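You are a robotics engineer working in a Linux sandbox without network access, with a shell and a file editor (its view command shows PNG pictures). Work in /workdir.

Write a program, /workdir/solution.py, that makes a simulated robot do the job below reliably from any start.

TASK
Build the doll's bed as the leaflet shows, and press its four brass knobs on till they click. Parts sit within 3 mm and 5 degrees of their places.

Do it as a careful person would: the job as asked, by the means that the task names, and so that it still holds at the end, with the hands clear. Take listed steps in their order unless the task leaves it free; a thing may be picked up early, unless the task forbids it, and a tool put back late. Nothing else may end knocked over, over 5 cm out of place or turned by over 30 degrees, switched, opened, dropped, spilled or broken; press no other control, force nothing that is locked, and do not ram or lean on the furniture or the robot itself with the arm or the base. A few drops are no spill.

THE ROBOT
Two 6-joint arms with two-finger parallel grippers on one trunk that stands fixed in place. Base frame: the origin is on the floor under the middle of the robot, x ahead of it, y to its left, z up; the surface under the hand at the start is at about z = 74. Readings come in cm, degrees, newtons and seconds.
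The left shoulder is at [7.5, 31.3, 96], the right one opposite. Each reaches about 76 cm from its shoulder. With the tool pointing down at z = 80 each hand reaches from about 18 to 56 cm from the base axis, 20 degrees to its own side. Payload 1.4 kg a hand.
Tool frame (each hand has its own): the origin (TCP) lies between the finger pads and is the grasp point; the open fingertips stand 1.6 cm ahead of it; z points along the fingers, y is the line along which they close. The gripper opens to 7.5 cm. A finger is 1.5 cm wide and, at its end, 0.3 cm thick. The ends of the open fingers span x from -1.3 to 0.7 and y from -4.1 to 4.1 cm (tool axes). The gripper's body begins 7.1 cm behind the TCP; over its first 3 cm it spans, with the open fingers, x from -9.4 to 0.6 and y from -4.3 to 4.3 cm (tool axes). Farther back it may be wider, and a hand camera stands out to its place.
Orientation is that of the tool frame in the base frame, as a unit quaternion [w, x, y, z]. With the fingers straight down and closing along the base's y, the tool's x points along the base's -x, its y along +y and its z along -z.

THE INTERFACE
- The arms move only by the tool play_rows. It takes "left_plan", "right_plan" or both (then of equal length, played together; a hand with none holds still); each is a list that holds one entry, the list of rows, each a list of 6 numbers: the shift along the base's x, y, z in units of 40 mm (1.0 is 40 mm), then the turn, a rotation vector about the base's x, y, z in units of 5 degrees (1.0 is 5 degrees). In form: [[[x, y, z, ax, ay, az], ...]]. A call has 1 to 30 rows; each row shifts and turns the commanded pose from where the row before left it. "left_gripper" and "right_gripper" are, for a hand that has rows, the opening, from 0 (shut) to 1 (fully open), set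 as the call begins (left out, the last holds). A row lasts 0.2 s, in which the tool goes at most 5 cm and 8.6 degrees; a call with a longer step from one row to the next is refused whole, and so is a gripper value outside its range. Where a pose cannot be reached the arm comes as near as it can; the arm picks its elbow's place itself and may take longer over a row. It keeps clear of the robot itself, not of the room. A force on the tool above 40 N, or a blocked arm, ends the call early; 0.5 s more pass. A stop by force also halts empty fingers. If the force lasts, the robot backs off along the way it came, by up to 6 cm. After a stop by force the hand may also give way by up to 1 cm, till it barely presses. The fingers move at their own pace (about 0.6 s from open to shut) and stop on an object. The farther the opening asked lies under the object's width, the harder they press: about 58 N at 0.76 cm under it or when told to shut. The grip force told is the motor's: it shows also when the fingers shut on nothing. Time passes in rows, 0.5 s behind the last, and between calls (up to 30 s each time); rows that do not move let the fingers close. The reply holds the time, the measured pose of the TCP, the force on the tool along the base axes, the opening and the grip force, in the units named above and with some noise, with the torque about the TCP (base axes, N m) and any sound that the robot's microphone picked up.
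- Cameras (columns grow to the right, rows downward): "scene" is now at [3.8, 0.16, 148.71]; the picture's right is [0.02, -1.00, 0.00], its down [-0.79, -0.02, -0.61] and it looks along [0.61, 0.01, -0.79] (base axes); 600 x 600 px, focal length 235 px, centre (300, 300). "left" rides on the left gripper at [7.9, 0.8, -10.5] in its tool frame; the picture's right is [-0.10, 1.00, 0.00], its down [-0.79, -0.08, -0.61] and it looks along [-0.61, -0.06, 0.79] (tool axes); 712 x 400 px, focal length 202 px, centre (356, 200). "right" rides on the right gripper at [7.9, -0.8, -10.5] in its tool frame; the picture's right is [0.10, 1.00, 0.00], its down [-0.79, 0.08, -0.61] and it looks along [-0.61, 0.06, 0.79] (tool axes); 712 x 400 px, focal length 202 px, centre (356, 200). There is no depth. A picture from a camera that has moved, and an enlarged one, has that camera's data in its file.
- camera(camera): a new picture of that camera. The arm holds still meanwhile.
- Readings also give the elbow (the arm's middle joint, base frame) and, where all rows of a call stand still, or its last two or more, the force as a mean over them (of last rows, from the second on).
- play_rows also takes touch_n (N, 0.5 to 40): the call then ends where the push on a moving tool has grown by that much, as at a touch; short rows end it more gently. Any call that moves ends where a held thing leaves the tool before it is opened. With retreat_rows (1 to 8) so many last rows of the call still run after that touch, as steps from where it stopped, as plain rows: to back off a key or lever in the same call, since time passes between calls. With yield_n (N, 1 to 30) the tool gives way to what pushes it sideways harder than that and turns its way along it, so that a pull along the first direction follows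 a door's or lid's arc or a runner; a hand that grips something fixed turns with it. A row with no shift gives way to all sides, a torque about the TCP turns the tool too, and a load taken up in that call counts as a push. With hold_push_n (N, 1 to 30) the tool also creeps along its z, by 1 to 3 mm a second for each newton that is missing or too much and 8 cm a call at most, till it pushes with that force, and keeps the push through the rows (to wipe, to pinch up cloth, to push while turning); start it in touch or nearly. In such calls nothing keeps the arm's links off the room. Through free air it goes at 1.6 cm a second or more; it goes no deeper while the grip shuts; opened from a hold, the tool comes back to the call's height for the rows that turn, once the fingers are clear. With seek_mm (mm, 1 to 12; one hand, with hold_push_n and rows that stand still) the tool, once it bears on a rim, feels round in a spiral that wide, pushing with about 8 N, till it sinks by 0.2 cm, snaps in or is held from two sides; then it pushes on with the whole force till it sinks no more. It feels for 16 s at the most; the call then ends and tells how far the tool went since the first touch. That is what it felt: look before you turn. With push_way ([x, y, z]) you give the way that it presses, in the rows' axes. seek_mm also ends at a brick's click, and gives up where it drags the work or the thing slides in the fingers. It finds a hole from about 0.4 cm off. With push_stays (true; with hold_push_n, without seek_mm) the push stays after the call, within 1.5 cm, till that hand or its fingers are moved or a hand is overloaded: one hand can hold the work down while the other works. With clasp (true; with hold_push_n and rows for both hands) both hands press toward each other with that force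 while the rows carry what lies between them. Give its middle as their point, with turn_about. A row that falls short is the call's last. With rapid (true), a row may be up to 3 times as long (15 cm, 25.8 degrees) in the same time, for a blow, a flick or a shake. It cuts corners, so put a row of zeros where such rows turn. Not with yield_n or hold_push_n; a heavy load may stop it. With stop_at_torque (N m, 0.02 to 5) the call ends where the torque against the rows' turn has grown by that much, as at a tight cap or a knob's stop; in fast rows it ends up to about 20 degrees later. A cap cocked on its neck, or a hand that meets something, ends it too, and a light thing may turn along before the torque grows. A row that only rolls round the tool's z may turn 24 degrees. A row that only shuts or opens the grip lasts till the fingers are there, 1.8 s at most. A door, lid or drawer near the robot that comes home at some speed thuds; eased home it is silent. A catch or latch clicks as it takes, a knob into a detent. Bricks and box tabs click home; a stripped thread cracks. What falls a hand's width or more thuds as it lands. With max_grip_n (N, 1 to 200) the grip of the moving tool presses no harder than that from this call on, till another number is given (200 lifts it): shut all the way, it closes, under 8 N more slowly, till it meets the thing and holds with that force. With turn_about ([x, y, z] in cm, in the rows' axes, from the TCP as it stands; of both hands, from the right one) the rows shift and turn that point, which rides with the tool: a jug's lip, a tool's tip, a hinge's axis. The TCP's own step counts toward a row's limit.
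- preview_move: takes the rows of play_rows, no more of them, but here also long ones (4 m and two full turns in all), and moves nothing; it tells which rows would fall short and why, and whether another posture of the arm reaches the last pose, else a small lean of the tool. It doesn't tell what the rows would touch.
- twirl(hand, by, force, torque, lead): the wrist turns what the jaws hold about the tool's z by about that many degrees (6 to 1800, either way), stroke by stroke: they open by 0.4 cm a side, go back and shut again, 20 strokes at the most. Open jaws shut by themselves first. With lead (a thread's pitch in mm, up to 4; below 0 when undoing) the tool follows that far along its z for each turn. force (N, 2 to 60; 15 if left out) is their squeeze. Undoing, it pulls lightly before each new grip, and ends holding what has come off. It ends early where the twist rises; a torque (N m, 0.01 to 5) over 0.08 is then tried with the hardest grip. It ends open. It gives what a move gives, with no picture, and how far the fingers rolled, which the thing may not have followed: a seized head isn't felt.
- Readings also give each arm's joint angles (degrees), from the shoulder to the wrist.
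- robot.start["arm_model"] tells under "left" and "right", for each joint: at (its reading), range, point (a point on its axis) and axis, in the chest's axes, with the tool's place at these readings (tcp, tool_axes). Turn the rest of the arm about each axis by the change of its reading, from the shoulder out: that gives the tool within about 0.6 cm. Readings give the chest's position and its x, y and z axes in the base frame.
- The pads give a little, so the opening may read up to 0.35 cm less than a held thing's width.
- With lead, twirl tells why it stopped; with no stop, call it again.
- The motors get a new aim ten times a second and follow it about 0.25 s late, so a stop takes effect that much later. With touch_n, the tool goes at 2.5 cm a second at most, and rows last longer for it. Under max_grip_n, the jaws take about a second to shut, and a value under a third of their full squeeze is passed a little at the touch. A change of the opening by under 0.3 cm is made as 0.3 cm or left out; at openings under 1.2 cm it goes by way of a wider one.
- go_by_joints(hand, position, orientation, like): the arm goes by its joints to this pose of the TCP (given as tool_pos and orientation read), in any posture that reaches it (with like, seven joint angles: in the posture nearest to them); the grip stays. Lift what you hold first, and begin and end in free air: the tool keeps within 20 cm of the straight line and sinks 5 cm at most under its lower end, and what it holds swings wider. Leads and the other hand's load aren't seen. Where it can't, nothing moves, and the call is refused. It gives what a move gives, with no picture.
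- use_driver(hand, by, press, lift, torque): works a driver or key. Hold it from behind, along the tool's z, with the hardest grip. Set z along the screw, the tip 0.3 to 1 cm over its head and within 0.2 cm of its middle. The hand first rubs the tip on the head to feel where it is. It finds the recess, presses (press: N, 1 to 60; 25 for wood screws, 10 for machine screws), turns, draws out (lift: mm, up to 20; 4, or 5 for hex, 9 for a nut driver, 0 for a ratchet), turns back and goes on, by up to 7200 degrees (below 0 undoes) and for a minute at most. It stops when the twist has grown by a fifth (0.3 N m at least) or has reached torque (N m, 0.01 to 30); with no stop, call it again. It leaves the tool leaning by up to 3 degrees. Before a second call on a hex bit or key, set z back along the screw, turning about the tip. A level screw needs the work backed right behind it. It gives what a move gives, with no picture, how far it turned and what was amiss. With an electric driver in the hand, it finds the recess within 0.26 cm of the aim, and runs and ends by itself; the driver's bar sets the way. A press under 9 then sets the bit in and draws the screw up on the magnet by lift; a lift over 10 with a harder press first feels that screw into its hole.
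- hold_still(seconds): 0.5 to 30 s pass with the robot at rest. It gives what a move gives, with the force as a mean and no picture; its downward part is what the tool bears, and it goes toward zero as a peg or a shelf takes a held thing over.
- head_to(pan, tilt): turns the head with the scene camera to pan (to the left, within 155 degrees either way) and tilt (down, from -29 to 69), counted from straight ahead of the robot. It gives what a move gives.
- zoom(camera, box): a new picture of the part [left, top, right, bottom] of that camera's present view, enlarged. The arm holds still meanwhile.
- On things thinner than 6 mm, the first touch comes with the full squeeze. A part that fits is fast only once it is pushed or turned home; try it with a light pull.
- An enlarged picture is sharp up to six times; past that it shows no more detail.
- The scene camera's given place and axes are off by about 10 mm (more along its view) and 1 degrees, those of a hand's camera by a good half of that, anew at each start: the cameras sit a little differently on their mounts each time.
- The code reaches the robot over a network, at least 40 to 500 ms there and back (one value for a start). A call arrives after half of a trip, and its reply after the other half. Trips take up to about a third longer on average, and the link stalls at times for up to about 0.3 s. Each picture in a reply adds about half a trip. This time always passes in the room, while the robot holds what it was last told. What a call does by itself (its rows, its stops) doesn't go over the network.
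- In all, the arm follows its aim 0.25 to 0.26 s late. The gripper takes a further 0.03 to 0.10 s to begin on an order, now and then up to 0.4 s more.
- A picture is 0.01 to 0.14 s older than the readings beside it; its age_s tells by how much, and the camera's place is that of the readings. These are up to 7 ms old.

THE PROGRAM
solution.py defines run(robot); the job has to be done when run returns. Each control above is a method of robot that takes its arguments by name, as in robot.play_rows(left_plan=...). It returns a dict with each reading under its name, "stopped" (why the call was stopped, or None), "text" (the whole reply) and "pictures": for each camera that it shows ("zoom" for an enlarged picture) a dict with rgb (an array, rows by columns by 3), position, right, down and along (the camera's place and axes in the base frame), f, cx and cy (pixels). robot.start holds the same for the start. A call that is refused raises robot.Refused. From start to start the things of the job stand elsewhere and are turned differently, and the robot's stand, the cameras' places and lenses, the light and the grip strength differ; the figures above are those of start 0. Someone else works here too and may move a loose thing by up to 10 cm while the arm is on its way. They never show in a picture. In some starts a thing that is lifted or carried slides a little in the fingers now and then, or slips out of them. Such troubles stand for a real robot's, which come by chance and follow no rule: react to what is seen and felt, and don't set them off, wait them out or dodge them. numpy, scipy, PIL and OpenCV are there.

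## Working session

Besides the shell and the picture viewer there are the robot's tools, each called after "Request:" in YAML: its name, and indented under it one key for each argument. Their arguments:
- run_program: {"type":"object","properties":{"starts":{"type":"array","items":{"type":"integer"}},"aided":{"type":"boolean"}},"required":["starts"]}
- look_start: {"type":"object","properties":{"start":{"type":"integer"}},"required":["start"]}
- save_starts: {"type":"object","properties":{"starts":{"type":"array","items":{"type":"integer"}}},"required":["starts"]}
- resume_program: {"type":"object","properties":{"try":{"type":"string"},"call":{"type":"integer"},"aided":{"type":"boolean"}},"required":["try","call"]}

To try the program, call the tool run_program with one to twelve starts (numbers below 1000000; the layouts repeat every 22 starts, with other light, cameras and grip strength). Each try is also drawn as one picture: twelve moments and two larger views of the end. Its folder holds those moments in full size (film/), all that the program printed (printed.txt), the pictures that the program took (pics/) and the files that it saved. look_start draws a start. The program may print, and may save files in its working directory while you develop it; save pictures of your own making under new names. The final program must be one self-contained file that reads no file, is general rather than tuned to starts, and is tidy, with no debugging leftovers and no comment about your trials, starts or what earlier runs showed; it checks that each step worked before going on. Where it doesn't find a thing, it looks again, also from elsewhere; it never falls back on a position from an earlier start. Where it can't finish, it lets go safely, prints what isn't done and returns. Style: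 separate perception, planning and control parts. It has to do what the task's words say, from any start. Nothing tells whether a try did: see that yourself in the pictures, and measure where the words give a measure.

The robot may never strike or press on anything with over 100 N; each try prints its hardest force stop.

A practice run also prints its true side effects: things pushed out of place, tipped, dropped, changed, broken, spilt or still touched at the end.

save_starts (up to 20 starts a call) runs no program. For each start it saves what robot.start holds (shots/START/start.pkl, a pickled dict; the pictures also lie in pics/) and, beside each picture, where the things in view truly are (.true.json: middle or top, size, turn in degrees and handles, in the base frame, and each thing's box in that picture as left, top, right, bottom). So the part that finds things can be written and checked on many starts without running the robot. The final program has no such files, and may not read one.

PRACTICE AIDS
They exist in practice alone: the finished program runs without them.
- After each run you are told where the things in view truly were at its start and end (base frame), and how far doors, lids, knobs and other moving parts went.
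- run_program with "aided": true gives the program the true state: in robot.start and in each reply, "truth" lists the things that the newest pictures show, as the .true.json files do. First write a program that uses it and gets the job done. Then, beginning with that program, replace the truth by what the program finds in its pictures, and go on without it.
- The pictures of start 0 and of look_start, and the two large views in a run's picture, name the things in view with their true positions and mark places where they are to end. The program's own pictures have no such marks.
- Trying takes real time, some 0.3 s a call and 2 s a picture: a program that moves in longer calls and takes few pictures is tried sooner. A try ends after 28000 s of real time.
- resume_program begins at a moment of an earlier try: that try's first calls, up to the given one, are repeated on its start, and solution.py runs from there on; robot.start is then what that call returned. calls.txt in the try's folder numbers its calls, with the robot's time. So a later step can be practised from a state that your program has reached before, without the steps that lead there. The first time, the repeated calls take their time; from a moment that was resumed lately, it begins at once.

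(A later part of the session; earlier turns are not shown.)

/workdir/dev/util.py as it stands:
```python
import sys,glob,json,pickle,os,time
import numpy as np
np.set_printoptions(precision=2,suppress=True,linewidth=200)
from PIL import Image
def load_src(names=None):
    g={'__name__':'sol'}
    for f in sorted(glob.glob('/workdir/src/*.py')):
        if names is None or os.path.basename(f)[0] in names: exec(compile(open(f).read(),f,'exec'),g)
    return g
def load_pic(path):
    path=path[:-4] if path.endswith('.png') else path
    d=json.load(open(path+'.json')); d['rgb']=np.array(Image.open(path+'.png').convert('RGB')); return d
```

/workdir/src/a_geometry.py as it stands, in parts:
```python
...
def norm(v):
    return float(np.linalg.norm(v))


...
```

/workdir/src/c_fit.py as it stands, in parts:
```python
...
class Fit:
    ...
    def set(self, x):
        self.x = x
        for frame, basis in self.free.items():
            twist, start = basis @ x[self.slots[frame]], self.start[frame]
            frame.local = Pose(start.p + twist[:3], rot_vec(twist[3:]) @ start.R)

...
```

Request:
run_program:
  starts: [198,199,200,201,202,203,204,205,206,207,208,209]
  aided: false

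```text
start 198: the program ran to its end; ended at 1493 s after 1020 calls; force stops 0; side effects: none; picture: runs/052_start198/film.png
truly, at the start (base frame, cm): short bed end middle [53.3, -15.5, 81.5], turned 13.0 degrees; side rail middle [47.5, 20.5, 76.4], turned 0.0 degrees; side rail middle [47.5, 25.2, 76.4], turned 0.0 degrees; bed slat middle [36.5, 39.1, 75.6], turned -90.0 degrees; bed slat middle [39.7, 36.0, 75.6], turned -90.0 degrees; bed slat middle [45.3, 42.6, 75.6], turned -89.0 degrees; bed slat middle [57.4, 34.8, 75.6], turned -9.0 degrees; bed slat middle [59.9, 45.9, 75.0], turned -176.0 degrees; tall heart panel middle [48.5, -36.0, 81.0], turned -90.0 degrees; short heart panel middle [48.5, -31.0, 78.5], turned -90.0 degrees; bed knob middle [45.7, -14.6, 76.0], turned -1.0 degrees; bed knob middle [34.6, -20.9, 76.0], turned 122.0 degrees; bed knob middle [37.4, -5.6, 76.0], turned -112.0 degrees; bed knob middle [44.5, -46.8, 75.4], turned -81.0 degrees; panel holder middle [48.5, -33.5, 76.3], turned -90.0 degrees
truly, at the end (base frame, cm): short bed end middle [41.8, -16.6, 81.5], turned 91.0 degrees; side rail middle [35.7, -3.2, 80.9], turned -89.0 degrees; side rail middle [47.3, -2.9, 80.9], turned 91.0 degrees; bed slat middle [41.4, 1.7, 82.0], turned 2.0 degrees; bed slat middle [41.5, -7.9, 82.0], turned -178.0 degrees; bed slat middle [41.3, 6.5, 82.0], turned -179.0 degrees; bed slat middle [41.6, -12.7, 82.0], turned 1.0 degrees; bed slat middle [41.4, -3.1, 82.0], turned -178.0 degrees; tall heart panel middle [41.2, 10.3, 87.9], turned -89.0 degrees; short heart panel middle [41.8, -16.5, 85.4], turned -89.0 degrees; bed knob middle [32.8, 10.2, 92.8], turned 158.0 degrees; bed knob middle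 [49.8, 10.6, 92.8], turned -156.0 degrees; bed knob middle [50.3, -16.4, 88.8], turned -142.0 degrees; bed knob middle [33.3, -16.8, 88.8], turned 118.0 degrees
The bed is built and all four knobs have clicked.

start 199: the program ran to its end; ended at 1425 s after 1036 calls; force stops 0; side effects: none; picture: runs/052_start199/film.png
truly, at the start (base frame, cm): short bed end middle [60.4, -25.1, 81.5], turned -85.0 degrees; side rail middle [52.5, 15.5, 76.4], turned 0.0 degrees; side rail middle [52.5, 20.2, 76.4], turned 0.0 degrees; bed slat middle [37.3, 31.8, 75.6], turned -112.0 degrees; bed slat middle [44.7, 31.0, 75.6], turned -90.0 degrees; bed slat middle [49.9, 31.0, 75.6], turned -90.0 degrees; bed slat middle [55.1, 31.0, 75.6], turned -90.0 degrees; bed slat middle [67.7, 29.1, 75.6], turned 85.0 degrees; tall heart panel middle [53.5, -41.0, 81.0], turned -90.0 degrees; short heart panel middle [53.5, -36.0, 78.5], turned -90.0 degrees; bed knob middle [41.4, -14.7, 76.0], turned 25.0 degrees; bed knob middle [34.4, -41.1, 75.1], turned 84.0 degrees; bed knob middle [56.9, -16.8, 76.0], turned 53.0 degrees; bed knob middle [44.5, -28.5, 76.0], turned 48.0 degrees; panel holder middle [53.5, -38.5, 76.3], turned -90.0 degrees
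truly, at the end (base frame, cm): short bed end middle [46.1, -19.0, 81.5], turned -90.0 degrees; side rail middle [40.3, -5.5, 80.9], turned -90.0 degrees; side rail middle [51.9, -5.5, 80.9], turned 90.0 degrees; bed slat middle [46.0, 4.1, 82.0], turned -180.0 degrees; bed slat middle [46.1, -0.7, 82.0], turned -180.0 degrees; bed slat middle [46.1, -15.1, 82.0], turned -180.0 degrees; bed slat middle [46.1, -10.3, 82.0], turned -180.0 degrees; bed slat middle [46.1, -5.5, 82.0], turned 0.0 degrees; tall heart panel middle [46.0, 8.0, 87.9], turned -90.0 degrees; short heart panel middle [46.2, -19.0, 85.4], turned -90.0 degrees; bed knob middle [54.6, -18.9, 88.8], turned 172.0 degrees; bed knob middle [54.5, 8.1, 92.8], turned -35.0 degrees; bed knob middle [37.5, 8.0, 92.8], turned 166.0 degrees; bed knob middle [37.6, -19.0, 88.8], turned -116.0 degrees
Setback: the knob isn't where it was.
The bed is built and all four knobs have clicked.

start 200: the program ran to its end; ended at 1529 s after 925 calls; force stops 0; side effects: none; picture: runs/052_start200/film.png
truly, at the start (base frame, cm): short bed end middle [60.2, -22.0, 81.5], turned 5.0 degrees; side rail middle [52.5, 15.5, 76.4], turned 0.0 degrees; side rail middle [52.5, 20.2, 76.4], turned 0.0 degrees; bed slat middle [39.5, 31.0, 75.6], turned -90.0 degrees; bed slat middle [48.2, 40.8, 74.7], turned 176.0 degrees; bed slat middle [49.9, 31.0, 75.6], turned -90.0 degrees; bed slat middle [55.1, 31.0, 75.6], turned -90.0 degrees; bed slat middle [68.2, 34.7, 75.6], turned -23.0 degrees; tall heart panel middle [53.5, -41.0, 81.0], turned -90.0 degrees; short heart panel middle [53.5, -36.0, 78.5], turned -90.0 degrees; bed knob middle [41.0, 9.0, 76.0], turned 104.0 degrees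; bed knob middle [39.9, -16.2, 76.0], turned 84.0 degrees; bed knob middle [50.9, -3.3, 76.0], turned -44.0 degrees; bed knob middle [37.9, -12.0, 76.0], turned -18.0 degrees; green felt board middle [54.0, -5.0, 74.4], turned -90.0 degrees; tall bed end middle [61.0, 8.5, 83.5], turned -90.0 degrees
truly, at the end (base frame, cm): short bed end middle [46.5, -21.9, 81.5], turned 90.0 degrees; side rail middle [40.7, -8.5, 80.9], turned -90.0 degrees; side rail middle [52.3, -8.4, 80.9], turned 90.0 degrees; bed slat middle [46.5, 1.2, 82.0], turned -180.0 degrees; bed slat middle [46.6, -8.4, 82.0], turned -179.0 degrees; bed slat middle [46.5, -18.0, 82.0], turned 0.0 degrees; bed slat middle [46.4, -3.6, 82.0], turned -179.0 degrees; bed slat middle [46.6, -13.2, 82.0], turned 1.0 degrees; tall heart panel middle [46.4, 5.0, 87.9], turned -90.0 degrees; short heart panel middle [46.6, -21.9, 85.4], turned -89.0 degrees; bed knob middle [37.9, 5.0, 92.8], turned 151.0 degrees; bed knob middle [38.0, -22.0, 88.8], turned 160.0 degrees; bed knob middle [55.0, -21.8, 88.8], turned -139.0 degrees; bed knob middle [54.9, 5.1, 92.8], turned 177.0 degrees
Setback: the slat isn't where it was.
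The bed is built and all four knobs have clicked.

start 201: the program ran to its end; ended at 1287 s after 969 calls; force stops 0; side effects: none; picture: runs/052_start201/film.png
truly, at the start (base frame, cm): short bed end middle [56.2, -9.0, 81.5], turned 179.0 degrees; side rail middle [52.5, 25.5, 76.4], turned 0.0 degrees; side rail middle [52.5, 30.2, 76.4], turned 0.0 degrees; bed slat middle [36.9, 46.6, 75.6], turned -91.0 degrees; bed slat middle [44.8, 8.6, 75.6], turned -78.0 degrees; bed slat middle [56.2, 10.3, 75.6], turned 153.0 degrees; bed slat middle [58.0, 40.7, 75.6], turned 76.0 degrees; bed slat middle [68.1, 40.3, 75.6], turned -50.0 degrees; tall heart panel middle [53.5, -31.0, 81.0], turned -90.0 degrees; short heart panel middle [53.5, -26.0, 78.5], turned -90.0 degrees; bed knob middle [45.0, -11.4, 76.0], turned 76.0 degrees; bed knob middle [38.3, -8.5, 76.0], turned -92.0 degrees; bed knob middle [40.8, -33.7, 76.0], turned -62.0 degrees; bed knob middle [49.8, -36.2, 76.0], turned -149.0 degrees; panel holder middle [53.5, -28.5, 76.3], turned -90.0 degrees; tall bed end middle [61.0, 18.5, 83.5], turned -90.0 degrees
truly, at the end (base frame, cm): short bed end middle [46.1, -14.5, 81.5], turned -90.0 degrees; side rail middle [40.4, -1.0, 80.9], turned -90.0 degrees; side rail middle [52.0, -1.0, 80.9], turned 90.0 degrees; bed slat middle [46.2, 3.8, 82.0], turned 180.0 degrees; bed slat middle [46.1, -10.6, 82.0], turned 0.0 degrees; bed slat middle [46.2, 8.6, 82.0], turned 180.0 degrees; bed slat middle [46.1, -5.8, 82.0], turned 0.0 degrees; bed slat middle [46.1, -1.0, 82.0], turned 0.0 degrees; tall heart panel middle [46.4, 12.4, 87.9], turned -90.0 degrees; short heart panel middle [46.2, -14.5, 85.4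], turned -90.0 degrees; bed knob middle [37.8, 12.5, 92.8], turned 128.0 degrees; bed knob middle [54.8, 12.4, 92.8], turned -87.0 degrees; bed knob middle [54.6, -14.5, 88.8], turned -156.0 degrees; bed knob middle [37.6, -14.5, 88.8], turned -160.0 degrees
The bed is built and all four knobs have clicked.

start 202: the program ran to its end; ended at 1367 s after 882 calls; force stops 0; side effects: none; picture: runs/052_start202/film.png
truly, at the start (base frame, cm): short bed end middle [39.7, -21.5, 81.5], turned 15.0 degrees; side rail middle [47.5, 10.5, 76.4], turned 0.0 degrees; side rail middle [47.5, 15.2, 76.4], turned 0.0 degrees; bed slat middle [36.4, 32.2, 75.6], turned 82.0 degrees; bed slat middle [36.6, 2.2, 75.6], turned -140.0 degrees; bed slat middle [42.0, 30.9, 75.6], turned -96.0 degrees; bed slat middle [63.1, 25.9, 75.6], turned -128.0 degrees; bed slat middle [55.3, 26.0, 75.6], turned -90.0 degrees; tall heart panel middle [48.5, -46.0, 81.0], turned -90.0 degrees; short heart panel middle [48.5, -41.0, 78.5], turned -90.0 degrees; bed knob middle [33.6, -50.8, 76.0], turned -90.0 degrees; bed knob middle [37.7, -55.9, 75.1], turned 76.0 degrees; bed knob middle [28.8, -17.1, 75.1], turned 173.0 degrees; bed knob middle [31.6, -27.8, 76.0], turned -25.0 degrees; green felt board middle [49.0, -10.0, 74.4], turned -90.0 degrees; tall bed end middle [56.0, 3.5, 83.5], turned -90.0 degrees
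truly, at the end (base frame, cm): short bed end middle [41.2, -25.3, 81.5], turned 90.0 degrees; side rail middle [46.9, -11.8, 80.9], turned 90.0 degrees; side rail middle [35.3, -11.8, 80.9], turned -90.0 degrees; bed slat middle [41.2, -21.4, 82.0], turned 0.0 degrees; bed slat middle [41.1, -2.2, 82.0], turned 180.0 degrees; bed slat middle [41.1, -7.0, 82.0], turned -180.0 degrees; bed slat middle [41.1, -11.8, 82.0], turned -180.0 degrees; bed slat middle [41.1, -16.6, 82.0], turned 0.0 degrees; tall heart panel middle [41.1, 1.7, 87.9], turned -90.0 degrees; short heart panel middle [41.2, -25.3, 85.4], turned -90.0 degrees; bed knob middle [32.7, -25.3, 88.8], turned -119.0 degrees; bed knob middle [32.6, 1.6, 92.8], turned -122.0 degrees; bed knob middle [49.7, -25.4, 88.8], turned 130.0 degrees; bed knob middle [49.6, 1.7, 92.8], turned -105.0 degrees
The bed is built and all four knobs have clicked.

start 203: the program ran to its end; ended at 1590 s after 908 calls; force stops 0; side effects: none; picture: runs/052_start203/film.png
truly, at the start (base frame, cm): short bed end middle [48.9, 0.0, 81.5], turned 10.0 degrees; side rail middle [49.6, 34.5, 76.4], turned -177.0 degrees; side rail middle [47.5, 40.2, 76.4], turned 0.0 degrees; bed slat middle [34.3, 56.3, 75.6], turned 89.0 degrees; bed slat middle [39.7, 51.0, 75.6], turned -90.0 degrees; bed slat middle [34.5, 24.4, 75.6], turned 100.0 degrees; bed slat middle [50.1, 51.0, 75.6], turned -90.0 degrees; bed slat middle [61.9, 57.9, 75.6], turned 60.0 degrees; tall heart panel middle [48.5, -21.0, 81.0], turned -90.0 degrees; short heart panel middle [48.5, -16.0, 78.5], turned -90.0 degrees; bed knob middle [41.2, 1.1, 76.0], turned 51.0 degrees; bed knob middle [58.7, -0.7, 76.0],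 turned -164.0 degrees; bed knob middle [34.8, 9.1, 76.0], turned -169.0 degrees; bed knob middle [43.3, -31.1, 75.1], turned -12.0 degrees; panel holder middle [48.5, -18.5, 76.3], turned -90.0 degrees; tall bed end middle [56.0, 28.5, 83.5], turned -90.0 degrees
truly, at the end (base frame, cm): short bed end middle [41.2, -7.9, 81.5], turned 90.0 degrees; side rail middle [47.1, 5.6, 80.9], turned 90.0 degrees; side rail middle [35.4, 5.6, 80.9], turned -90.0 degrees; bed slat middle [41.3, 15.2, 82.0], turned 0.0 degrees; bed slat middle [41.2, -4.0, 82.0], turned 180.0 degrees; bed slat middle [41.1, 10.4, 82.0], turned 180.0 degrees; bed slat middle [41.1, 0.8, 82.0], turned -180.0 degrees; bed slat middle [41.2, 5.6, 82.0], turned 0.0 degrees; tall heart panel middle [41.2, 19.1, 87.9], turned -90.0 degrees; short heart panel middle [41.3, -7.9, 85.4], turned -90.0 degrees; bed knob middle [49.7, -7.9, 88.8], turned -62.0 degrees; bed knob middle [49.8, 19.2, 92.8], turned -170.0 degrees; bed knob middle [32.8, 19.1, 92.8], turned 62.0 degrees; bed knob middle [32.7, -7.8, 88.8], turned -85.0 degrees; tall bed end middle [41.3, 19.1, 83.5], turned -90.0 degrees
Setback: the knob isn't where it was.
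The bed is built and all four knobs have clicked.

start 204: the program ran to its end; ended at 1546 s after 1091 calls; force stops 0; side effects: none; picture: runs/052_start204/film.png
truly, at the start (base frame, cm): short bed end middle [52.6, 1.7, 81.5], turned 136.0 degrees; side rail middle [60.3, 49.5, 76.4], turned 89.0 degrees; side rail middle [47.5, 30.2, 76.4], turned 0.0 degrees; bed slat middle [48.6, 47.9, 75.6], turned 119.0 degrees; bed slat middle [39.7, 41.0, 75.6], turned -90.0 degrees; bed slat middle [46.0, 25.0, 75.6], turned -172.0 degrees; bed slat middle [29.7, 14.7, 74.7], turned 92.0 degrees; bed slat middle [55.3, 41.0, 75.6], turned -90.0 degrees; tall heart panel middle [48.5, -31.0, 81.0], turned -90.0 degrees; short heart panel middle [48.5, -26.0, 78.5], turned -90.0 degrees; bed knob middle [31.3, -20.8, 76.0], turned -22.0 degrees; bed knob middle [48.2, -10.2, 76.0], turned -86.0 degrees; bed knob middle [34.5, -13.7, 76.0], turned 74.0 degrees; bed knob middle [29.5, -32.4, 75.1], turned 127.0 degrees; green felt board middle [49.0, 5.0, 74.4], turned -90.0 degrees; panel holder middle [48.5, -28.5, 76.3], turned -90.0 degrees
truly, at the end (base frame, cm): short bed end middle [41.4, -11.8, 81.5], turned 90.0 degrees; side rail middle [35.7, 1.6, 80.9], turned 90.0 degrees; side rail middle [47.3, 1.7, 80.9], turned -90.0 degrees; bed slat middle [41.6, -3.1, 82.0], turned -180.0 degrees; bed slat middle [41.4, 11.2, 82.0], turned -180.0 degrees; bed slat middle [41.4, 6.5, 82.0], turned -180.0 degrees; bed slat middle [41.6, -7.9, 82.0], turned -180.0 degrees; bed slat middle [41.4, 1.6, 82.0], turned -180.0 degrees; tall heart panel middle [41.5, 15.2, 87.9], turned -90.0 degrees; short heart panel middle [41.4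, -11.8, 85.4], turned -90.0 degrees; bed knob middle [32.9, -11.8, 88.8], turned -28.0 degrees; bed knob middle [49.9, -11.8, 88.8], turned -105.0 degrees; bed knob middle [33.0, 15.1, 92.8], turned -168.0 degrees; bed knob middle [50.0, 15.2, 92.8], turned -164.0 degrees; tall bed end middle [41.5, 15.1, 83.5], turned -90.0 degrees
Setback: the knob isn't where it was.
The bed is built and all four knobs have clicked.

start 205: the program ran to its end; ended at 1442 s after 896 calls; force stops 0; side effects: none; picture: runs/052_start205/film.png
truly, at the start (base frame, cm): short bed end middle [50.0, -21.5, 81.5], turned -90.0 degrees; side rail middle [51.3, -3.8, 76.4], turned -131.0 degrees; side rail middle [51.7, 24.9, 76.4], turned 7.0 degrees; bed slat middle [34.2, 4.9, 75.6], turned 63.0 degrees; bed slat middle [63.2, 37.8, 75.6], turned 93.0 degrees; bed slat middle [35.7, 39.3, 75.6], turned 64.0 degrees; bed slat middle [42.7, 19.5, 75.6], turned -177.0 degrees; bed slat middle [55.3, 36.0, 75.6], turned -90.0 degrees; tall heart panel middle [48.5, -36.0, 81.0], turned -90.0 degrees; short heart panel middle [48.5, -31.0, 78.5], turned -90.0 degrees; bed knob middle [29.4, -20.3, 75.1], turned 12.0 degrees; bed knob middle [29.0, -43.0, 75.1], turned 137.0 degrees; bed knob middle [37.0, -14.5, 76.0], turned -150.0 degrees; bed knob middle [50.8, -47.7, 75.1], turned -106.0 degrees; panel holder middle [48.5, -33.5, 76.3], turned -90.0 degrees; green felt board middle [49.0, 0.0, 74.4], turned -90.0 degrees
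truly, at the end (base frame, cm): short bed end middle [41.4, -19.9, 81.5], turned -90.0 degrees; side rail middle [47.2, -6.4, 80.9], turned -90.0 degrees; side rail middle [35.7, -6.5, 80.9], turned -90.0 degrees; bed slat middle [41.4, -1.6, 82.0], turned -180.0 degrees; bed slat middle [41.4, -6.4, 82.0], turned 0.0 degrees; bed slat middle [41.4, 3.2, 82.0], turned 0.0 degrees; bed slat middle [41.4, -16.1, 82.0], turned -180.0 degrees; bed slat middle [41.4, -11.2, 82.0], turned -180.0 degrees; tall heart panel middle [41.5, 7.0, 87.9], turned -90.0 degrees; short heart panel middle [41.5, -19.9, 85.4], turned -90.0 degrees; bed knob middle [32.9, 7.0, 92.8], turned 152.0 degrees; bed knob middle [49.9, -19.9, 88.8], turned -47.0 degrees; bed knob middle [49.9, 7.1, 92.8], turned -156.0 degrees; bed knob middle [32.9, -19.9, 88.8], turned 57.0 degrees
The bed is built and all four knobs have clicked.

start 206: the program ran to its end; ended at 1671 s after 1103 calls; force stops 0; side effects: none; picture: runs/052_start206/film.png
truly, at the start (base frame, cm): short bed end middle [49.0, -35.7, 81.5], turned -164.0 degrees; side rail middle [47.5, -16.9, 76.4], turned -15.0 degrees; side rail middle [47.5, 5.2, 76.4], turned 0.0 degrees; bed slat middle [32.2, 25.8, 75.4], turned -118.0 degrees; bed slat middle [37.2, -3.5, 75.6], turned -161.0 degrees; bed slat middle [44.6, 17.5, 75.6], turned 95.0 degrees; bed slat middle [53.6, 17.6, 75.6], turned 75.0 degrees; bed slat middle [61.0, 16.6, 75.6], turned 98.0 degrees; tall heart panel middle [48.5, -56.0, 81.0], turned -90.0 degrees; short heart panel middle [48.5, -51.0, 78.5], turned -90.0 degrees; bed knob middle [29.3, -21.5, 75.1], turned 100.0 degrees; bed knob middle [38.9, -34.2, 76.0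], turned 47.0 degrees; bed knob middle [35.7, -27.4, 76.0], turned 23.0 degrees; green felt board middle [49.0, -20.0, 74.4], turned -90.0 degrees; tall bed end middle [56.0, -6.5, 83.5], turned -90.0 degrees; panel holder middle [48.5, -53.5, 76.3], turned -90.0 degrees
truly, at the end (base frame, cm): short bed end middle [42.3, -11.1, 81.5], turned -88.0 degrees; side rail middle [36.0, 2.1, 80.9], turned 92.0 degrees; side rail middle [47.6, 2.6, 80.9], turned 92.0 degrees; bed slat middle [41.7, 7.1, 82.0], turned -178.0 degrees; bed slat middle [42.1, -7.3, 82.0], turned 2.0 degrees; bed slat middle [41.5, 11.9, 82.0], turned -178.0 degrees; bed slat middle [41.8, 2.3, 82.0], turned -178.0 degrees; bed slat middle [42.0, -2.5, 82.0], turned -178.0 degrees; tall heart panel middle [41.3, 15.8, 87.9], turned -88.0 degrees; short heart panel middle [42.3, -11.1, 85.4], turned -88.0 degrees; bed knob middle [50.8, -10.8, 88.8], turned -165.0 degrees; bed knob middle [49.8, 16.1, 92.8], turned -154.0 degrees; bed knob middle [32.8, 15.5, 92.8], turned -158.0 degrees; bed knob middle [33.8, -11.4, 88.8], turned -112.0 degrees; tall bed end middle [41.3, 15.8, 83.5], turned -88.0 degrees
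Setback: something keeps the fingers from the slat.
Setback: no knob was within reach.
The bed is built and all four knobs have clicked.

start 207: the program ran to its end; ended at 1588 s after 1038 calls; force stops 0; side effects: none; picture: runs/052_start207/film.png
truly, at the start (base frame, cm): short bed end middle [50.6, -16.2, 81.5], turned -105.0 degrees; side rail middle [52.5, 25.5, 76.4], turned 0.0 degrees; side rail middle [52.5, 30.2, 76.4], turned 0.0 degrees; bed slat middle [39.5, 41.0, 75.6], turned -90.0 degrees; bed slat middle [44.7, 41.0, 75.6], turned -90.0 degrees; bed slat middle [42.8, 16.0, 75.6], turned 174.0 degrees; bed slat middle [55.1, 41.0, 75.6], turned -90.0 degrees; bed slat middle [65.5, 48.4, 75.6], turned 44.0 degrees; tall heart panel middle [53.5, -31.0, 81.0], turned -90.0 degrees; short heart panel middle [53.5, -26.0, 78.5], turned -90.0 degrees; bed knob middle [53.8, -1.1, 76.0], turned 159.0 degrees; bed knob middle [40.0, 8.3, 76.0], turned -7.0 degrees; bed knob middle [42.1, -29.1, 76.0], turned -62.0 degrees; bed knob middle [48.6, -40.8, 75.1], turned -115.0 degrees; panel holder middle [53.5, -28.5, 76.3], turned -90.0 degrees
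truly, at the end (base frame, cm): short bed end middle [46.1, -12.0, 81.5], turned -90.0 degrees; side rail middle [40.5, 1.5, 80.9], turned -91.0 degrees; side rail middle [52.1, 1.5, 80.9], turned 89.0 degrees; bed slat middle [46.4, 11.1, 82.0], turned 180.0 degrees; bed slat middle [46.2, -8.1, 82.0], turned 180.0 degrees; bed slat middle [46.3, 6.3, 82.0], turned -180.0 degrees; bed slat middle [46.2, -3.3, 82.0], turned 180.0 degrees; bed slat middle [46.3, 1.5, 82.0], turned 0.0 degrees; tall heart panel middle [46.4, 15.0, 87.9], turned -90.0 degrees; short heart panel middle [46.2, -12.0, 85.4], turned -90.0 degrees; bed knob middle [54.6, -12.0, 88.8], turned -153.0 degrees; bed knob middle [54.9, 14.9, 92.8], turned -165.0 degrees; bed knob middle [37.9, 15.0, 92.8], turned -133.0 degrees; bed knob middle [37.6, -12.0, 88.8], turned 120.0 degrees
The bed is built and all four knobs have clicked.

start 208: the program ran to its end; ended at 1849 s after 1145 calls; force stops 0; side effects: none; picture: runs/052_start208/film.png
truly, at the start (base frame, cm): short bed end middle [43.7, -10.5, 81.5], turned 112.0 degrees; side rail middle [47.5, 10.5, 76.4], turned 0.0 degrees; side rail middle [54.8, 16.1, 76.4], turned -3.0 degrees; bed slat middle [29.1, 34.1, 75.0], turned 82.0 degrees; bed slat middle [39.7, 26.0, 75.6], turned -90.0 degrees; bed slat middle [62.4, 31.3, 75.6], turned -102.0 degrees; bed slat middle [50.1, 26.0, 75.6], turned -90.0 degrees; bed slat middle [45.8, 27.2, 75.6], turned -93.0 degrees; tall heart panel middle [48.5, -46.0, 81.0], turned -90.0 degrees; short heart panel middle [48.5, -41.0, 78.5], turned -90.0 degrees; bed knob middle [29.7, -34.4, 75.3], turned -137.0 degrees; bed knob middle [61.8, -27.6, 76.0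], turned 177.0 degrees; bed knob middle [29.6, -7.1, 75.1], turned -101.0 degrees; bed knob middle [29.7, -15.6, 75.1], turned 115.0 degrees; panel holder middle [48.5, -43.5, 76.3], turned -90.0 degrees
truly, at the end (base frame, cm): short bed end middle [41.7, -25.3, 81.5], turned 90.0 degrees; side rail middle [47.4, -11.8, 80.9], turned 91.0 degrees; side rail middle [35.8, -11.9, 80.9], turned -89.0 degrees; bed slat middle [41.6, -16.6, 82.0], turned -180.0 degrees; bed slat middle [41.6, -2.2, 82.0], turned 1.0 degrees; bed slat middle [41.5, -11.8, 82.0], turned -179.0 degrees; bed slat middle [41.6, -7.0, 82.0], turned 1.0 degrees; bed slat middle [41.6, -21.4, 82.0], turned 0.0 degrees; tall heart panel middle [41.4, 1.6, 87.9], turned -89.0 degrees; short heart panel middle [41.8, -25.4, 85.4], turned -90.0 degrees; bed knob middle [49.9, 1.7, 92.8], turned -134.0 degrees; bed knob middle [32.9, 1.5, 92.8], turned 131.0 degrees; bed knob middle [33.2, -25.4, 88.8], turned -67.0 degrees; bed knob middle [50.2, -25.3, 88.8], turned -156.0 degrees
Setback: the arm stopped: stopped in row 1 (right hand): the held thing left the tool; the commanded pose is now the measured one.
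Setback: no knob was within reach.
Setback: no knob was within reach.
The bed is built and all four knobs have clicked.

start 209: the program ran to its end; ended at 1649 s after 871 calls; force stops 0; side effects: none; picture: runs/052_start209/film.png
truly, at the start (base frame, cm): short bed end middle [59.9, -5.2, 81.5], turned -80.0 degrees; side rail middle [47.5, 30.5, 76.4], turned 0.0 degrees; side rail middle [47.5, 35.2, 76.4], turned 0.0 degrees; bed slat middle [43.5, 52.3, 75.6], turned -88.0 degrees; bed slat middle [39.0, 47.3, 75.6], turned -86.0 degrees; bed slat middle [61.3, 47.5, 75.6], turned 102.0 degrees; bed slat middle [50.1, 46.0, 75.6], turned -90.0 degrees; bed slat middle [55.3, 46.0, 75.6], turned -90.0 degrees; tall heart panel middle [48.5, -26.0, 81.0], turned -90.0 degrees; short heart panel middle [48.5, -21.0, 78.5], turned -90.0 degrees; bed knob middle [29.2, 17.8, 75.1], turned -14.0 degrees; bed knob middle [34.5, 17.7, 76.0], turned -130.0 degrees; bed knob middle [41.5, -6.0, 76.0], turned 134.0 degrees; bed knob middle [31.8, 0.7, 76.0], turned -51.0 degrees; panel holder middle [48.5, -23.5, 76.3], turned -90.0 degrees; green felt board middle [49.0, 10.0, 74.4], turned -90.0 degrees
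truly, at the end (base frame, cm): short bed end middle [41.3, -12.8, 81.5], turned -90.0 degrees; side rail middle [47.1, 0.7, 80.9], turned -90.0 degrees; side rail middle [35.5, 0.6, 80.9], turned -90.0 degrees; bed slat middle [41.4, -8.9, 82.0], turned -180.0 degrees; bed slat middle [41.2, 10.2, 82.0], turned -180.0 degrees; bed slat middle [41.4, 0.7, 82.0], turned 0.0 degrees; bed slat middle [41.3, 5.4, 82.0], turned -180.0 degrees; bed slat middle [41.4, -4.1, 82.0], turned -180.0 degrees; tall heart panel middle [41.2, 14.1, 87.9], turned -90.0 degrees; short heart panel middle [41.3, -12.8, 85.4], turned -90.0 degrees; bed knob middle [32.8, -12.8, 88.8], turned 116.0 degrees; bed knob middle [49.8, 14.2, 92.8], turned 166.0 degrees; bed knob middle [32.8, 14.1, 92.8], turned -154.0 degrees; bed knob middle [49.8, -12.8, 88.8], turned 165.0 degrees
The bed is built and all four knobs have clicked.
```

```bash
cd /workdir; cmp solution.py bak/solution_052.py && echo same; ls runs/052_start208 runs/052_start208/film; cat dev/ev.sh; ls dev; head -c 1500 runs/052_start208/printed.txt; echo; grep -n -i -E "heard|thud|left the tool" runs/052_start208/calls.txt | head -20
```

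```text
same
runs/052_start208:
calls.txt
film
film.png
pics
printed.txt
solution.py

runs/052_start208/film:
00_0s.png
01_61s.png
02_121s.png
03_201s.png
04_336s.png
05_488s.png
06_678s.png
07_885s.png
08_1091s.png
09_1344s.png
10_1627s.png
11_1849s.png
#!/bin/bash
# ev.sh RUN [FROM TO] : events only
awk -v a=${2:-0} -v b=${3:-99999} '$1>=a && $1<=b' /workdir/runs/$1/log.txt | grep -E "SETBACK|MOVE|SLIDE|CONFIRM|FORGET|!!|END|ENTER|PRESS |SQUARE|found|lookout None|Error" | sed 's/  */ /g; s/^ //; s/ slot (.*T\[/ T[/; s/ d\[.*//; s/ rough False//; s/\(\.[0-9]\)[0-9]/\1/g; s/ t0\.0)/)/g; s/,74\.9 / /g' | cut -d' ' -f1,3- | awk '{ if ($2=="ENTER") {e=e substr($3,1,1)} else { if (e!="") printf "%s ", e; e=""; print } }' | cut -c1-${4:-125}
b.sh
base.py
build.sh
cfg.json
draw.py
dry.py
dry2.py
dry3.py
dryall.sh
ed.py
env.py
ev.sh
exp.py
fric.py
gnd.py
harness.py
ingrip.py
kin.py
layouts.json
mix.py
mock.py
mont.py
pan.py
pan2.py
pan3.py
pan4.py
param.py
press.py
press2.py
pt.py
pt2.py
pview.py
rail.py
rail2.py
rail3.py
resurvey.py
rp.py
seg.sh
seq.py
shape.py
sq.py
stat.py
state.py
surv.py
svy.py
truth.py
util.py
why.py
x_block.py
x_drift.py
x_exec.py
x_press.py
x_shift.py
xl.sh
Setback: the arm stopped: stopped in row 1 (right hand): the held thing left the tool; the commanded pose is now the measured one.
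Setback: no knob was within reach.
Setback: no knob was within reach.
The bed is built and all four knobs have clicked.
```

View /workdir/runs/052_start208/film.png

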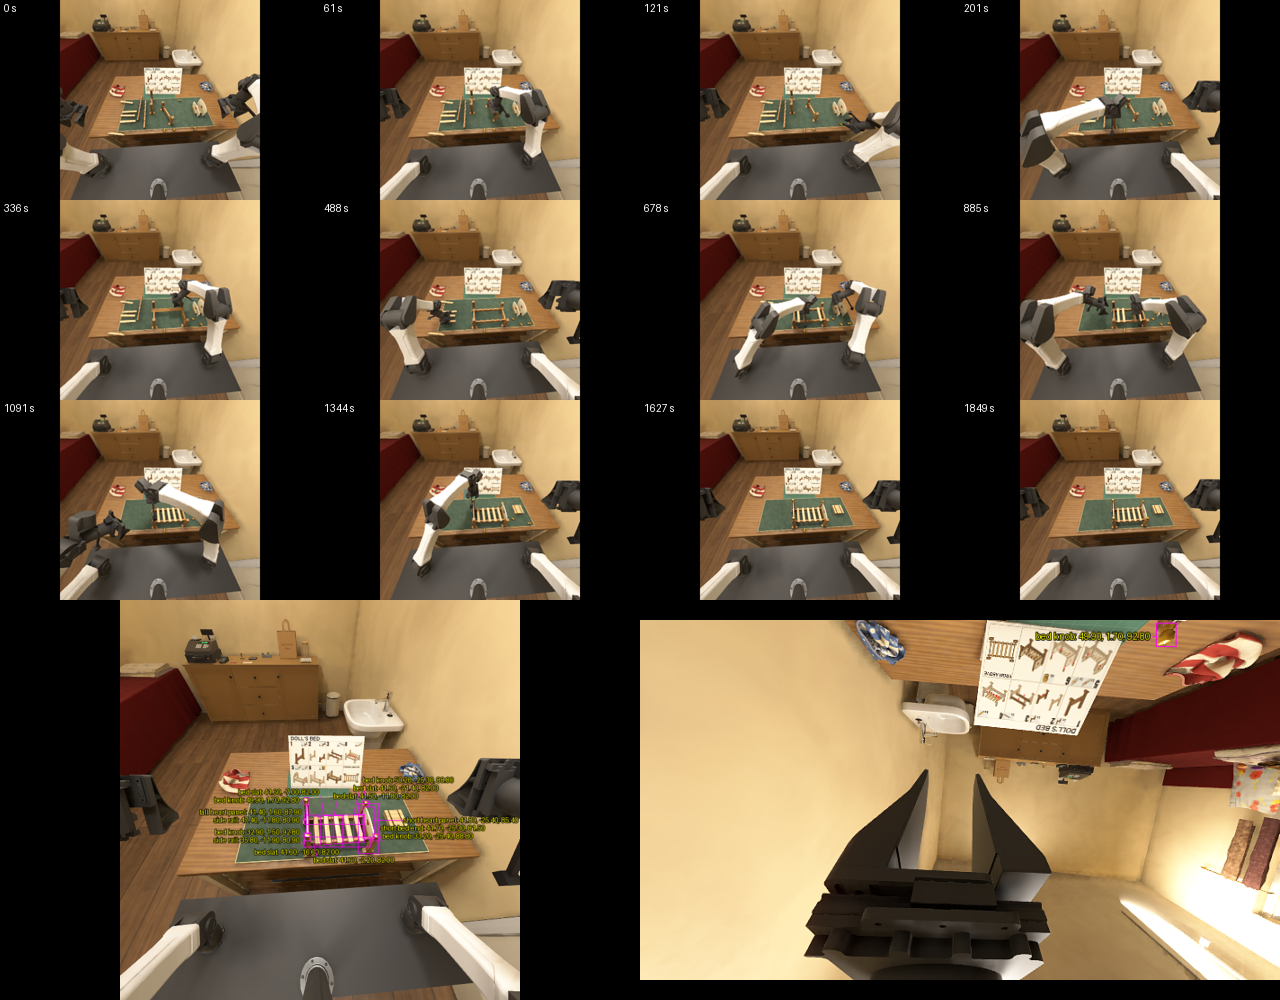

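```bash
cd /workdir; cat > dev/measure.py <<'E'
"""measure.py FILE : offsets of the parts from their places, in the frame of the tall end (given by its two knobs)."""
import sys, numpy as np
for line in open(sys.argv[1]):
    name, *groups = line.strip().split('|')
    g = [np.array([[float(v) for v in p.split(',')] for p in grp.split()]) for grp in groups]
    short, rails, slats, panels, knobs = g
    tall = knobs[knobs[:,2]>91]; tall = tall[np.argsort(tall[:,0])]
    o = tall.mean(0)[:2]; ex = tall[1,:2]-tall[0,:2]; ex/=np.linalg.norm(ex); ey=np.array([-ex[1],ex[0]])
    want = [[(0,-27,81.5)], [(s*5.8,-13.5,80.9) for s in(-1,1)], [(0,-13.5+k*4.8,82.0) for k in range(-2,3)],
            [(0,0,87.9),(0,-27,85.4)], [(s*8.55,y,z) for s in(-1,1) for y,z in((0,92.8),(-27,88.8))]]
    P,Q=[],[]
    for have,w in zip(g,want):
        loc=np.c_[(have[:,:2]-o)@ex,(have[:,:2]-o)@ey,have[:,2]]; w=np.array(w)
        k=np.linalg.norm(loc[:,None]-w,axis=2).argmin(1); assert len(set(k))==len(w)
        P+=list(loc); Q+=list(w[k])
    P,Q=np.array(P),np.array(Q); d=np.linalg.norm(P-Q,axis=1)
    a,b=P[:,:2]-P[:,:2].mean(0),Q[:,:2]-Q[:,:2].mean(0); u,_,vt=np.linalg.svd(a.T@b); best=np.linalg.norm(a@u@vt-b,axis=1)
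    yaw=np.degrees(np.arctan2(ex[1],ex[0])); turn=max(np.abs((h[:,3]-yaw+45)%90-45).max() for h in g[:4])
    print(name,'worst mm vs tall end %.1f, vs best-fit bed %.1f, height %.1f, turn %.1f'%(10*d.max(),10*best.max(),10*np.abs(P-Q)[:,2].max(),turn))
E
cat > dev/end052.txt <<'E'
198|41.8,-16.6,81.5,91|35.7,-3.2,80.9,-89 47.3,-2.9,80.9,91|41.4,1.7,82,2 41.5,-7.9,82,-178 41.3,6.5,82,-179 41.6,-12.7,82,1 41.4,-3.1,82,-178|41.2,10.3,87.9,-89 41.8,-16.5,85.4,-89|32.8,10.2,92.8 49.8,10.6,92.8 50.3,-16.4,88.8 33.3,-16.8,88.8
199|46.1,-19.0,81.5,-90|40.3,-5.5,80.9,-90 51.9,-5.5,80.9,90|46.0,4.1,82,-180 46.1,-0.7,82,-180 46.1,-15.1,82,-180 46.1,-10.3,82,-180 46.1,-5.5,82,0|46.0,8.0,87.9,-90 46.2,-19.0,85.4,-90|54.6,-18.9,88.8 54.5,8.1,92.8 37.5,8.0,92.8 37.6,-19.0,88.8
200|46.5,-21.9,81.5,90|40.7,-8.5,80.9,-90 52.3,-8.4,80.9,90|46.5,1.2,82,-180 46.6,-8.4,82,-179 46.5,-18.0,82,0 46.4,-3.6,82,-179 46.6,-13.2,82,1|46.4,5.0,87.9,-90 46.6,-21.9,85.4,-89|37.9,5.0,92.8 38.0,-22.0,88.8 55.0,-21.8,88.8 54.9,5.1,92.8
201|46.1,-14.5,81.5,-90|40.4,-1.0,80.9,-90 52.0,-1.0,80.9,90|46.2,3.8,82,180 46.1,-10.6,82,0 46.2,8.6,82,180 46.1,-5.8,82,0 46.1,-1.0,82,0|46.4,12.4,87.9,-90 46.2,-14.5,85.4,-90|37.8,12.5,92.8 54.8,12.4,92.8 54.6,-14.5,88.8 37.6,-14.5,88.8
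202|41.2,-25.3,81.5,90|46.9,-11.8,80.9,90 35.3,-11.8,80.9,-90|41.2,-21.4,82,0 41.1,-2.2,82,180 41.1,-7.0,82,-180 41.1,-11.8,82,-180 41.1,-16.6,82,0|41.1,1.7,87.9,-90 41.2,-25.3,85.4,-90|32.7,-25.3,88.8 32.6,1.6,92.8 49.7,-25.4,88.8 49.6,1.7,92.8
203|41.2,-7.9,81.5,90|47.1,5.6,80.9,90 35.4,5.6,80.9,-90|41.3,15.2,82,0 41.2,-4.0,82,180 41.1,10.4,82,180 41.1,0.8,82,-180 41.2,5.6,82,0|41.2,19.1,87.9,-90 41.3,-7.9,85.4,-90|49.7,-7.9,88.8 49.8,19.2,92.8 32.8,19.1,92.8 32.7,-7.8,88.8
204|41.4,-11.8,81.5,90|35.7,1.6,80.9,90 47.3,1.7,80.9,-90|41.6,-3.1,82,-180 41.4,11.2,82,-180 41.4,6.5,82,-180 41.6,-7.9,82,-180 41.4,1.6,82,-180|41.5,15.2,87.9,-90 41.4,-11.8,85.4,-90|32.9,-11.8,88.8 49.9,-11.8,88.8 33.0,15.1,92.8 50.0,15.2,92.8
205|41.4,-19.9,81.5,-90|47.2,-6.4,80.9,-90 35.7,-6.5,80.9,-90|41.4,-1.6,82,-180 41.4,-6.4,82,0 41.4,3.2,82,0 41.4,-16.1,82,-180 41.4,-11.2,82,-180|41.5,7.0,87.9,-90 41.5,-19.9,85.4,-90|32.9,7.0,92.8 49.9,-19.9,88.8 49.9,7.1,92.8 32.9,-19.9,88.8
206|42.3,-11.1,81.5,-88|36.0,2.1,80.9,92 47.6,2.6,80.9,92|41.7,7.1,82,-178 42.1,-7.3,82,2 41.5,11.9,82,-178 41.8,2.3,82,-178 42.0,-2.5,82,-178|41.3,15.8,87.9,-88 42.3,-11.1,85.4,-88|50.8,-10.8,88.8 49.8,16.1,92.8 32.8,15.5,92.8 33.8,-11.4,88.8
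207|46.1,-12.0,81.5,-90|40.5,1.5,80.9,-91 52.1,1.5,80.9,89|46.4,11.1,82,180 46.2,-8.1,82,180 46.3,6.3,82,-180 46.2,-3.3,82,180 46.3,1.5,82,0|46.4,15.0,87.9,-90 46.2,-12.0,85.4,-90|54.6,-12.0,88.8 54.9,14.9,92.8 37.9,15.0,92.8 37.6,-12.0,88.8
208|41.7,-25.3,81.5,90|47.4,-11.8,80.9,91 35.8,-11.9,80.9,-89|41.6,-16.6,82,-180 41.6,-2.2,82,1 41.5,-11.8,82,-179 41.6,-7.0,82,1 41.6,-21.4,82,0|41.4,1.6,87.9,-89 41.8,-25.4,85.4,-90|49.9,1.7,92.8 32.9,1.5,92.8 33.2,-25.4,88.8 50.2,-25.3,88.8
209|41.3,-12.8,81.5,-90|47.1,0.7,80.9,-90 35.5,0.6,80.9,-90|41.4,-8.9,82,-180 41.2,10.2,82,-180 41.4,0.7,82,0 41.3,5.4,82,-180 41.4,-4.1,82,-180|41.2,14.1,87.9,-90 41.3,-12.8,85.4,-90|32.8,-12.8,88.8 49.8,14.2,92.8 32.8,14.1,92.8 49.8,-12.8,88.8
E
python dev/measure.py dev/end052.txt; head -5 runs/052_start208/calls.txt | cut -c1-250; grep -n -i -E "stop|left the" runs/052_start208/calls.txt | cut -c1-250 | head; ls runs/052_start208/pics | wc -l;  ls runs/052_start208/pics | head -5
```

```text
198 worst mm vs tall end 2.4, vs best-fit bed 1.3, height 0.0, turn 0.7
199 worst mm vs tall end 1.1, vs best-fit bed 1.0, height 0.0, turn 0.3
200 worst mm vs tall end 1.5, vs best-fit bed 1.3, height 0.0, turn 0.7
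201 worst mm vs tall end 1.4, vs best-fit bed 1.5, height 0.0, turn 0.3
202 worst mm vs tall end 1.5, vs best-fit bed 1.2, height 0.0, turn 0.3
203 worst mm vs tall end 3.2, vs best-fit bed 1.3, height 0.0, turn 0.3
204 worst mm vs tall end 3.1, vs best-fit bed 1.4, height 0.0, turn 0.3
205 worst mm vs tall end 2.1, vs best-fit bed 1.1, height 0.0, turn 0.3
206 worst mm vs tall end 1.3, vs best-fit bed 0.8, height 0.0, turn 0.0
207 worst mm vs tall end 2.2, vs best-fit bed 1.3, height 0.0, turn 0.7
208 worst mm vs tall end 1.8, vs best-fit bed 1.3, height 0.0, turn 0.7
209 worst mm vs tall end 2.1, vs best-fit bed 1.0, height 0.0, turn 0.3
1 1.0 s go_by_joints
2 4.5 s play_rows
3 5.6 s go_by_joints
4 8.8 s play_rows
5 9.0 s camera
1148
000_left.json
000_left.png
000_right.json
000_right.png
000_scene.json
```

```bash
cd /workdir; echo; cat dev/sq.py | head -60; echo; tail -14 runs/052_start203/calls.txt; ls runs/052_start203/pics | tail -16; cat runs/052_start203/pics/$(ls runs/052_start203/pics | grep json | tail -1); cat dev/env.py | head -50
```

```text
import sys,glob,re
# squares: skew before, skews seen while holding, after; with true skew
import numpy as np
for d in sorted(glob.glob('/workdir/runs/'+sys.argv[1])):
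    on=False;o=''
    for l in open(d+'/log.txt'):
        w=l.split()
        if len(w)<3 or not w[0].isdigit(): continue
        if w[2]=='SQUARE': on=True; o+=f'\n  {w[0]} {w[3][0]}{w[4][0]} {w[5][0]} {w[6]}:'
        elif on and w[2].startswith('FIT'):
            m=re.search(r'T\(\S+ y(\S+) t\S+ S\[ *(\S+) +(\S+?) *\] (\S+)',l)
            if m: o+=f' {float(m.group(2))*10:.1f}@{m.group(1)}'
        elif on and w[2] in('CONFIRM','SETBACK'): o+=' '+w[2][0]+w[3][0]; on=w[2]=='SETBACK' and False
        elif on and w[2]=='grip': o+=' |'
    if o: print(d.split('_')[-1],o)

895 1566.2 s zoom
896 1566.8 s zoom
897 1570.6 s play_rows
898 1572.0 s play_rows
899 1573.5 s play_rows
900 1574.6 s play_rows
901 1578.2 s play_rows
902 1579.3 s go_by_joints
903 1580.6 s play_rows
904 1582.7 s play_rows
905 1583.0 s camera
906 1583.6 s zoom
907 1584.1 s zoom
908 1589.9 s play_rows
951_zoom.json
951_zoom.png
952_zoom.json
952_zoom.png
956_right.json
956_right.png
958_zoom.json
958_zoom.png
959_zoom.json
959_zoom.png
968_right.json
968_right.png
969_zoom.json
969_zoom.png
970_zoom.json
970_zoom.png
{"position": [22.35, -8.05, 102.29], "right": [-0.0658, 0.9978, -0.0076], "down": [0.6486, 0.0486, 0.7597], "along": [0.7584, 0.045, -0.6503], "f": 689.9, "cx": 338.9, "cy": 330.1, "age_s": 0.048}import os; os.environ['OMP_NUM_THREADS']=os.environ['OPENBLAS_NUM_THREADS']='1'
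from util import *
globals().update({k:v for k,v in load_src().items() if k!='__name__'})
exec(open('/workdir/dev/draw.py').read()); exec(open('/workdir/dev/truth.py').read())
```

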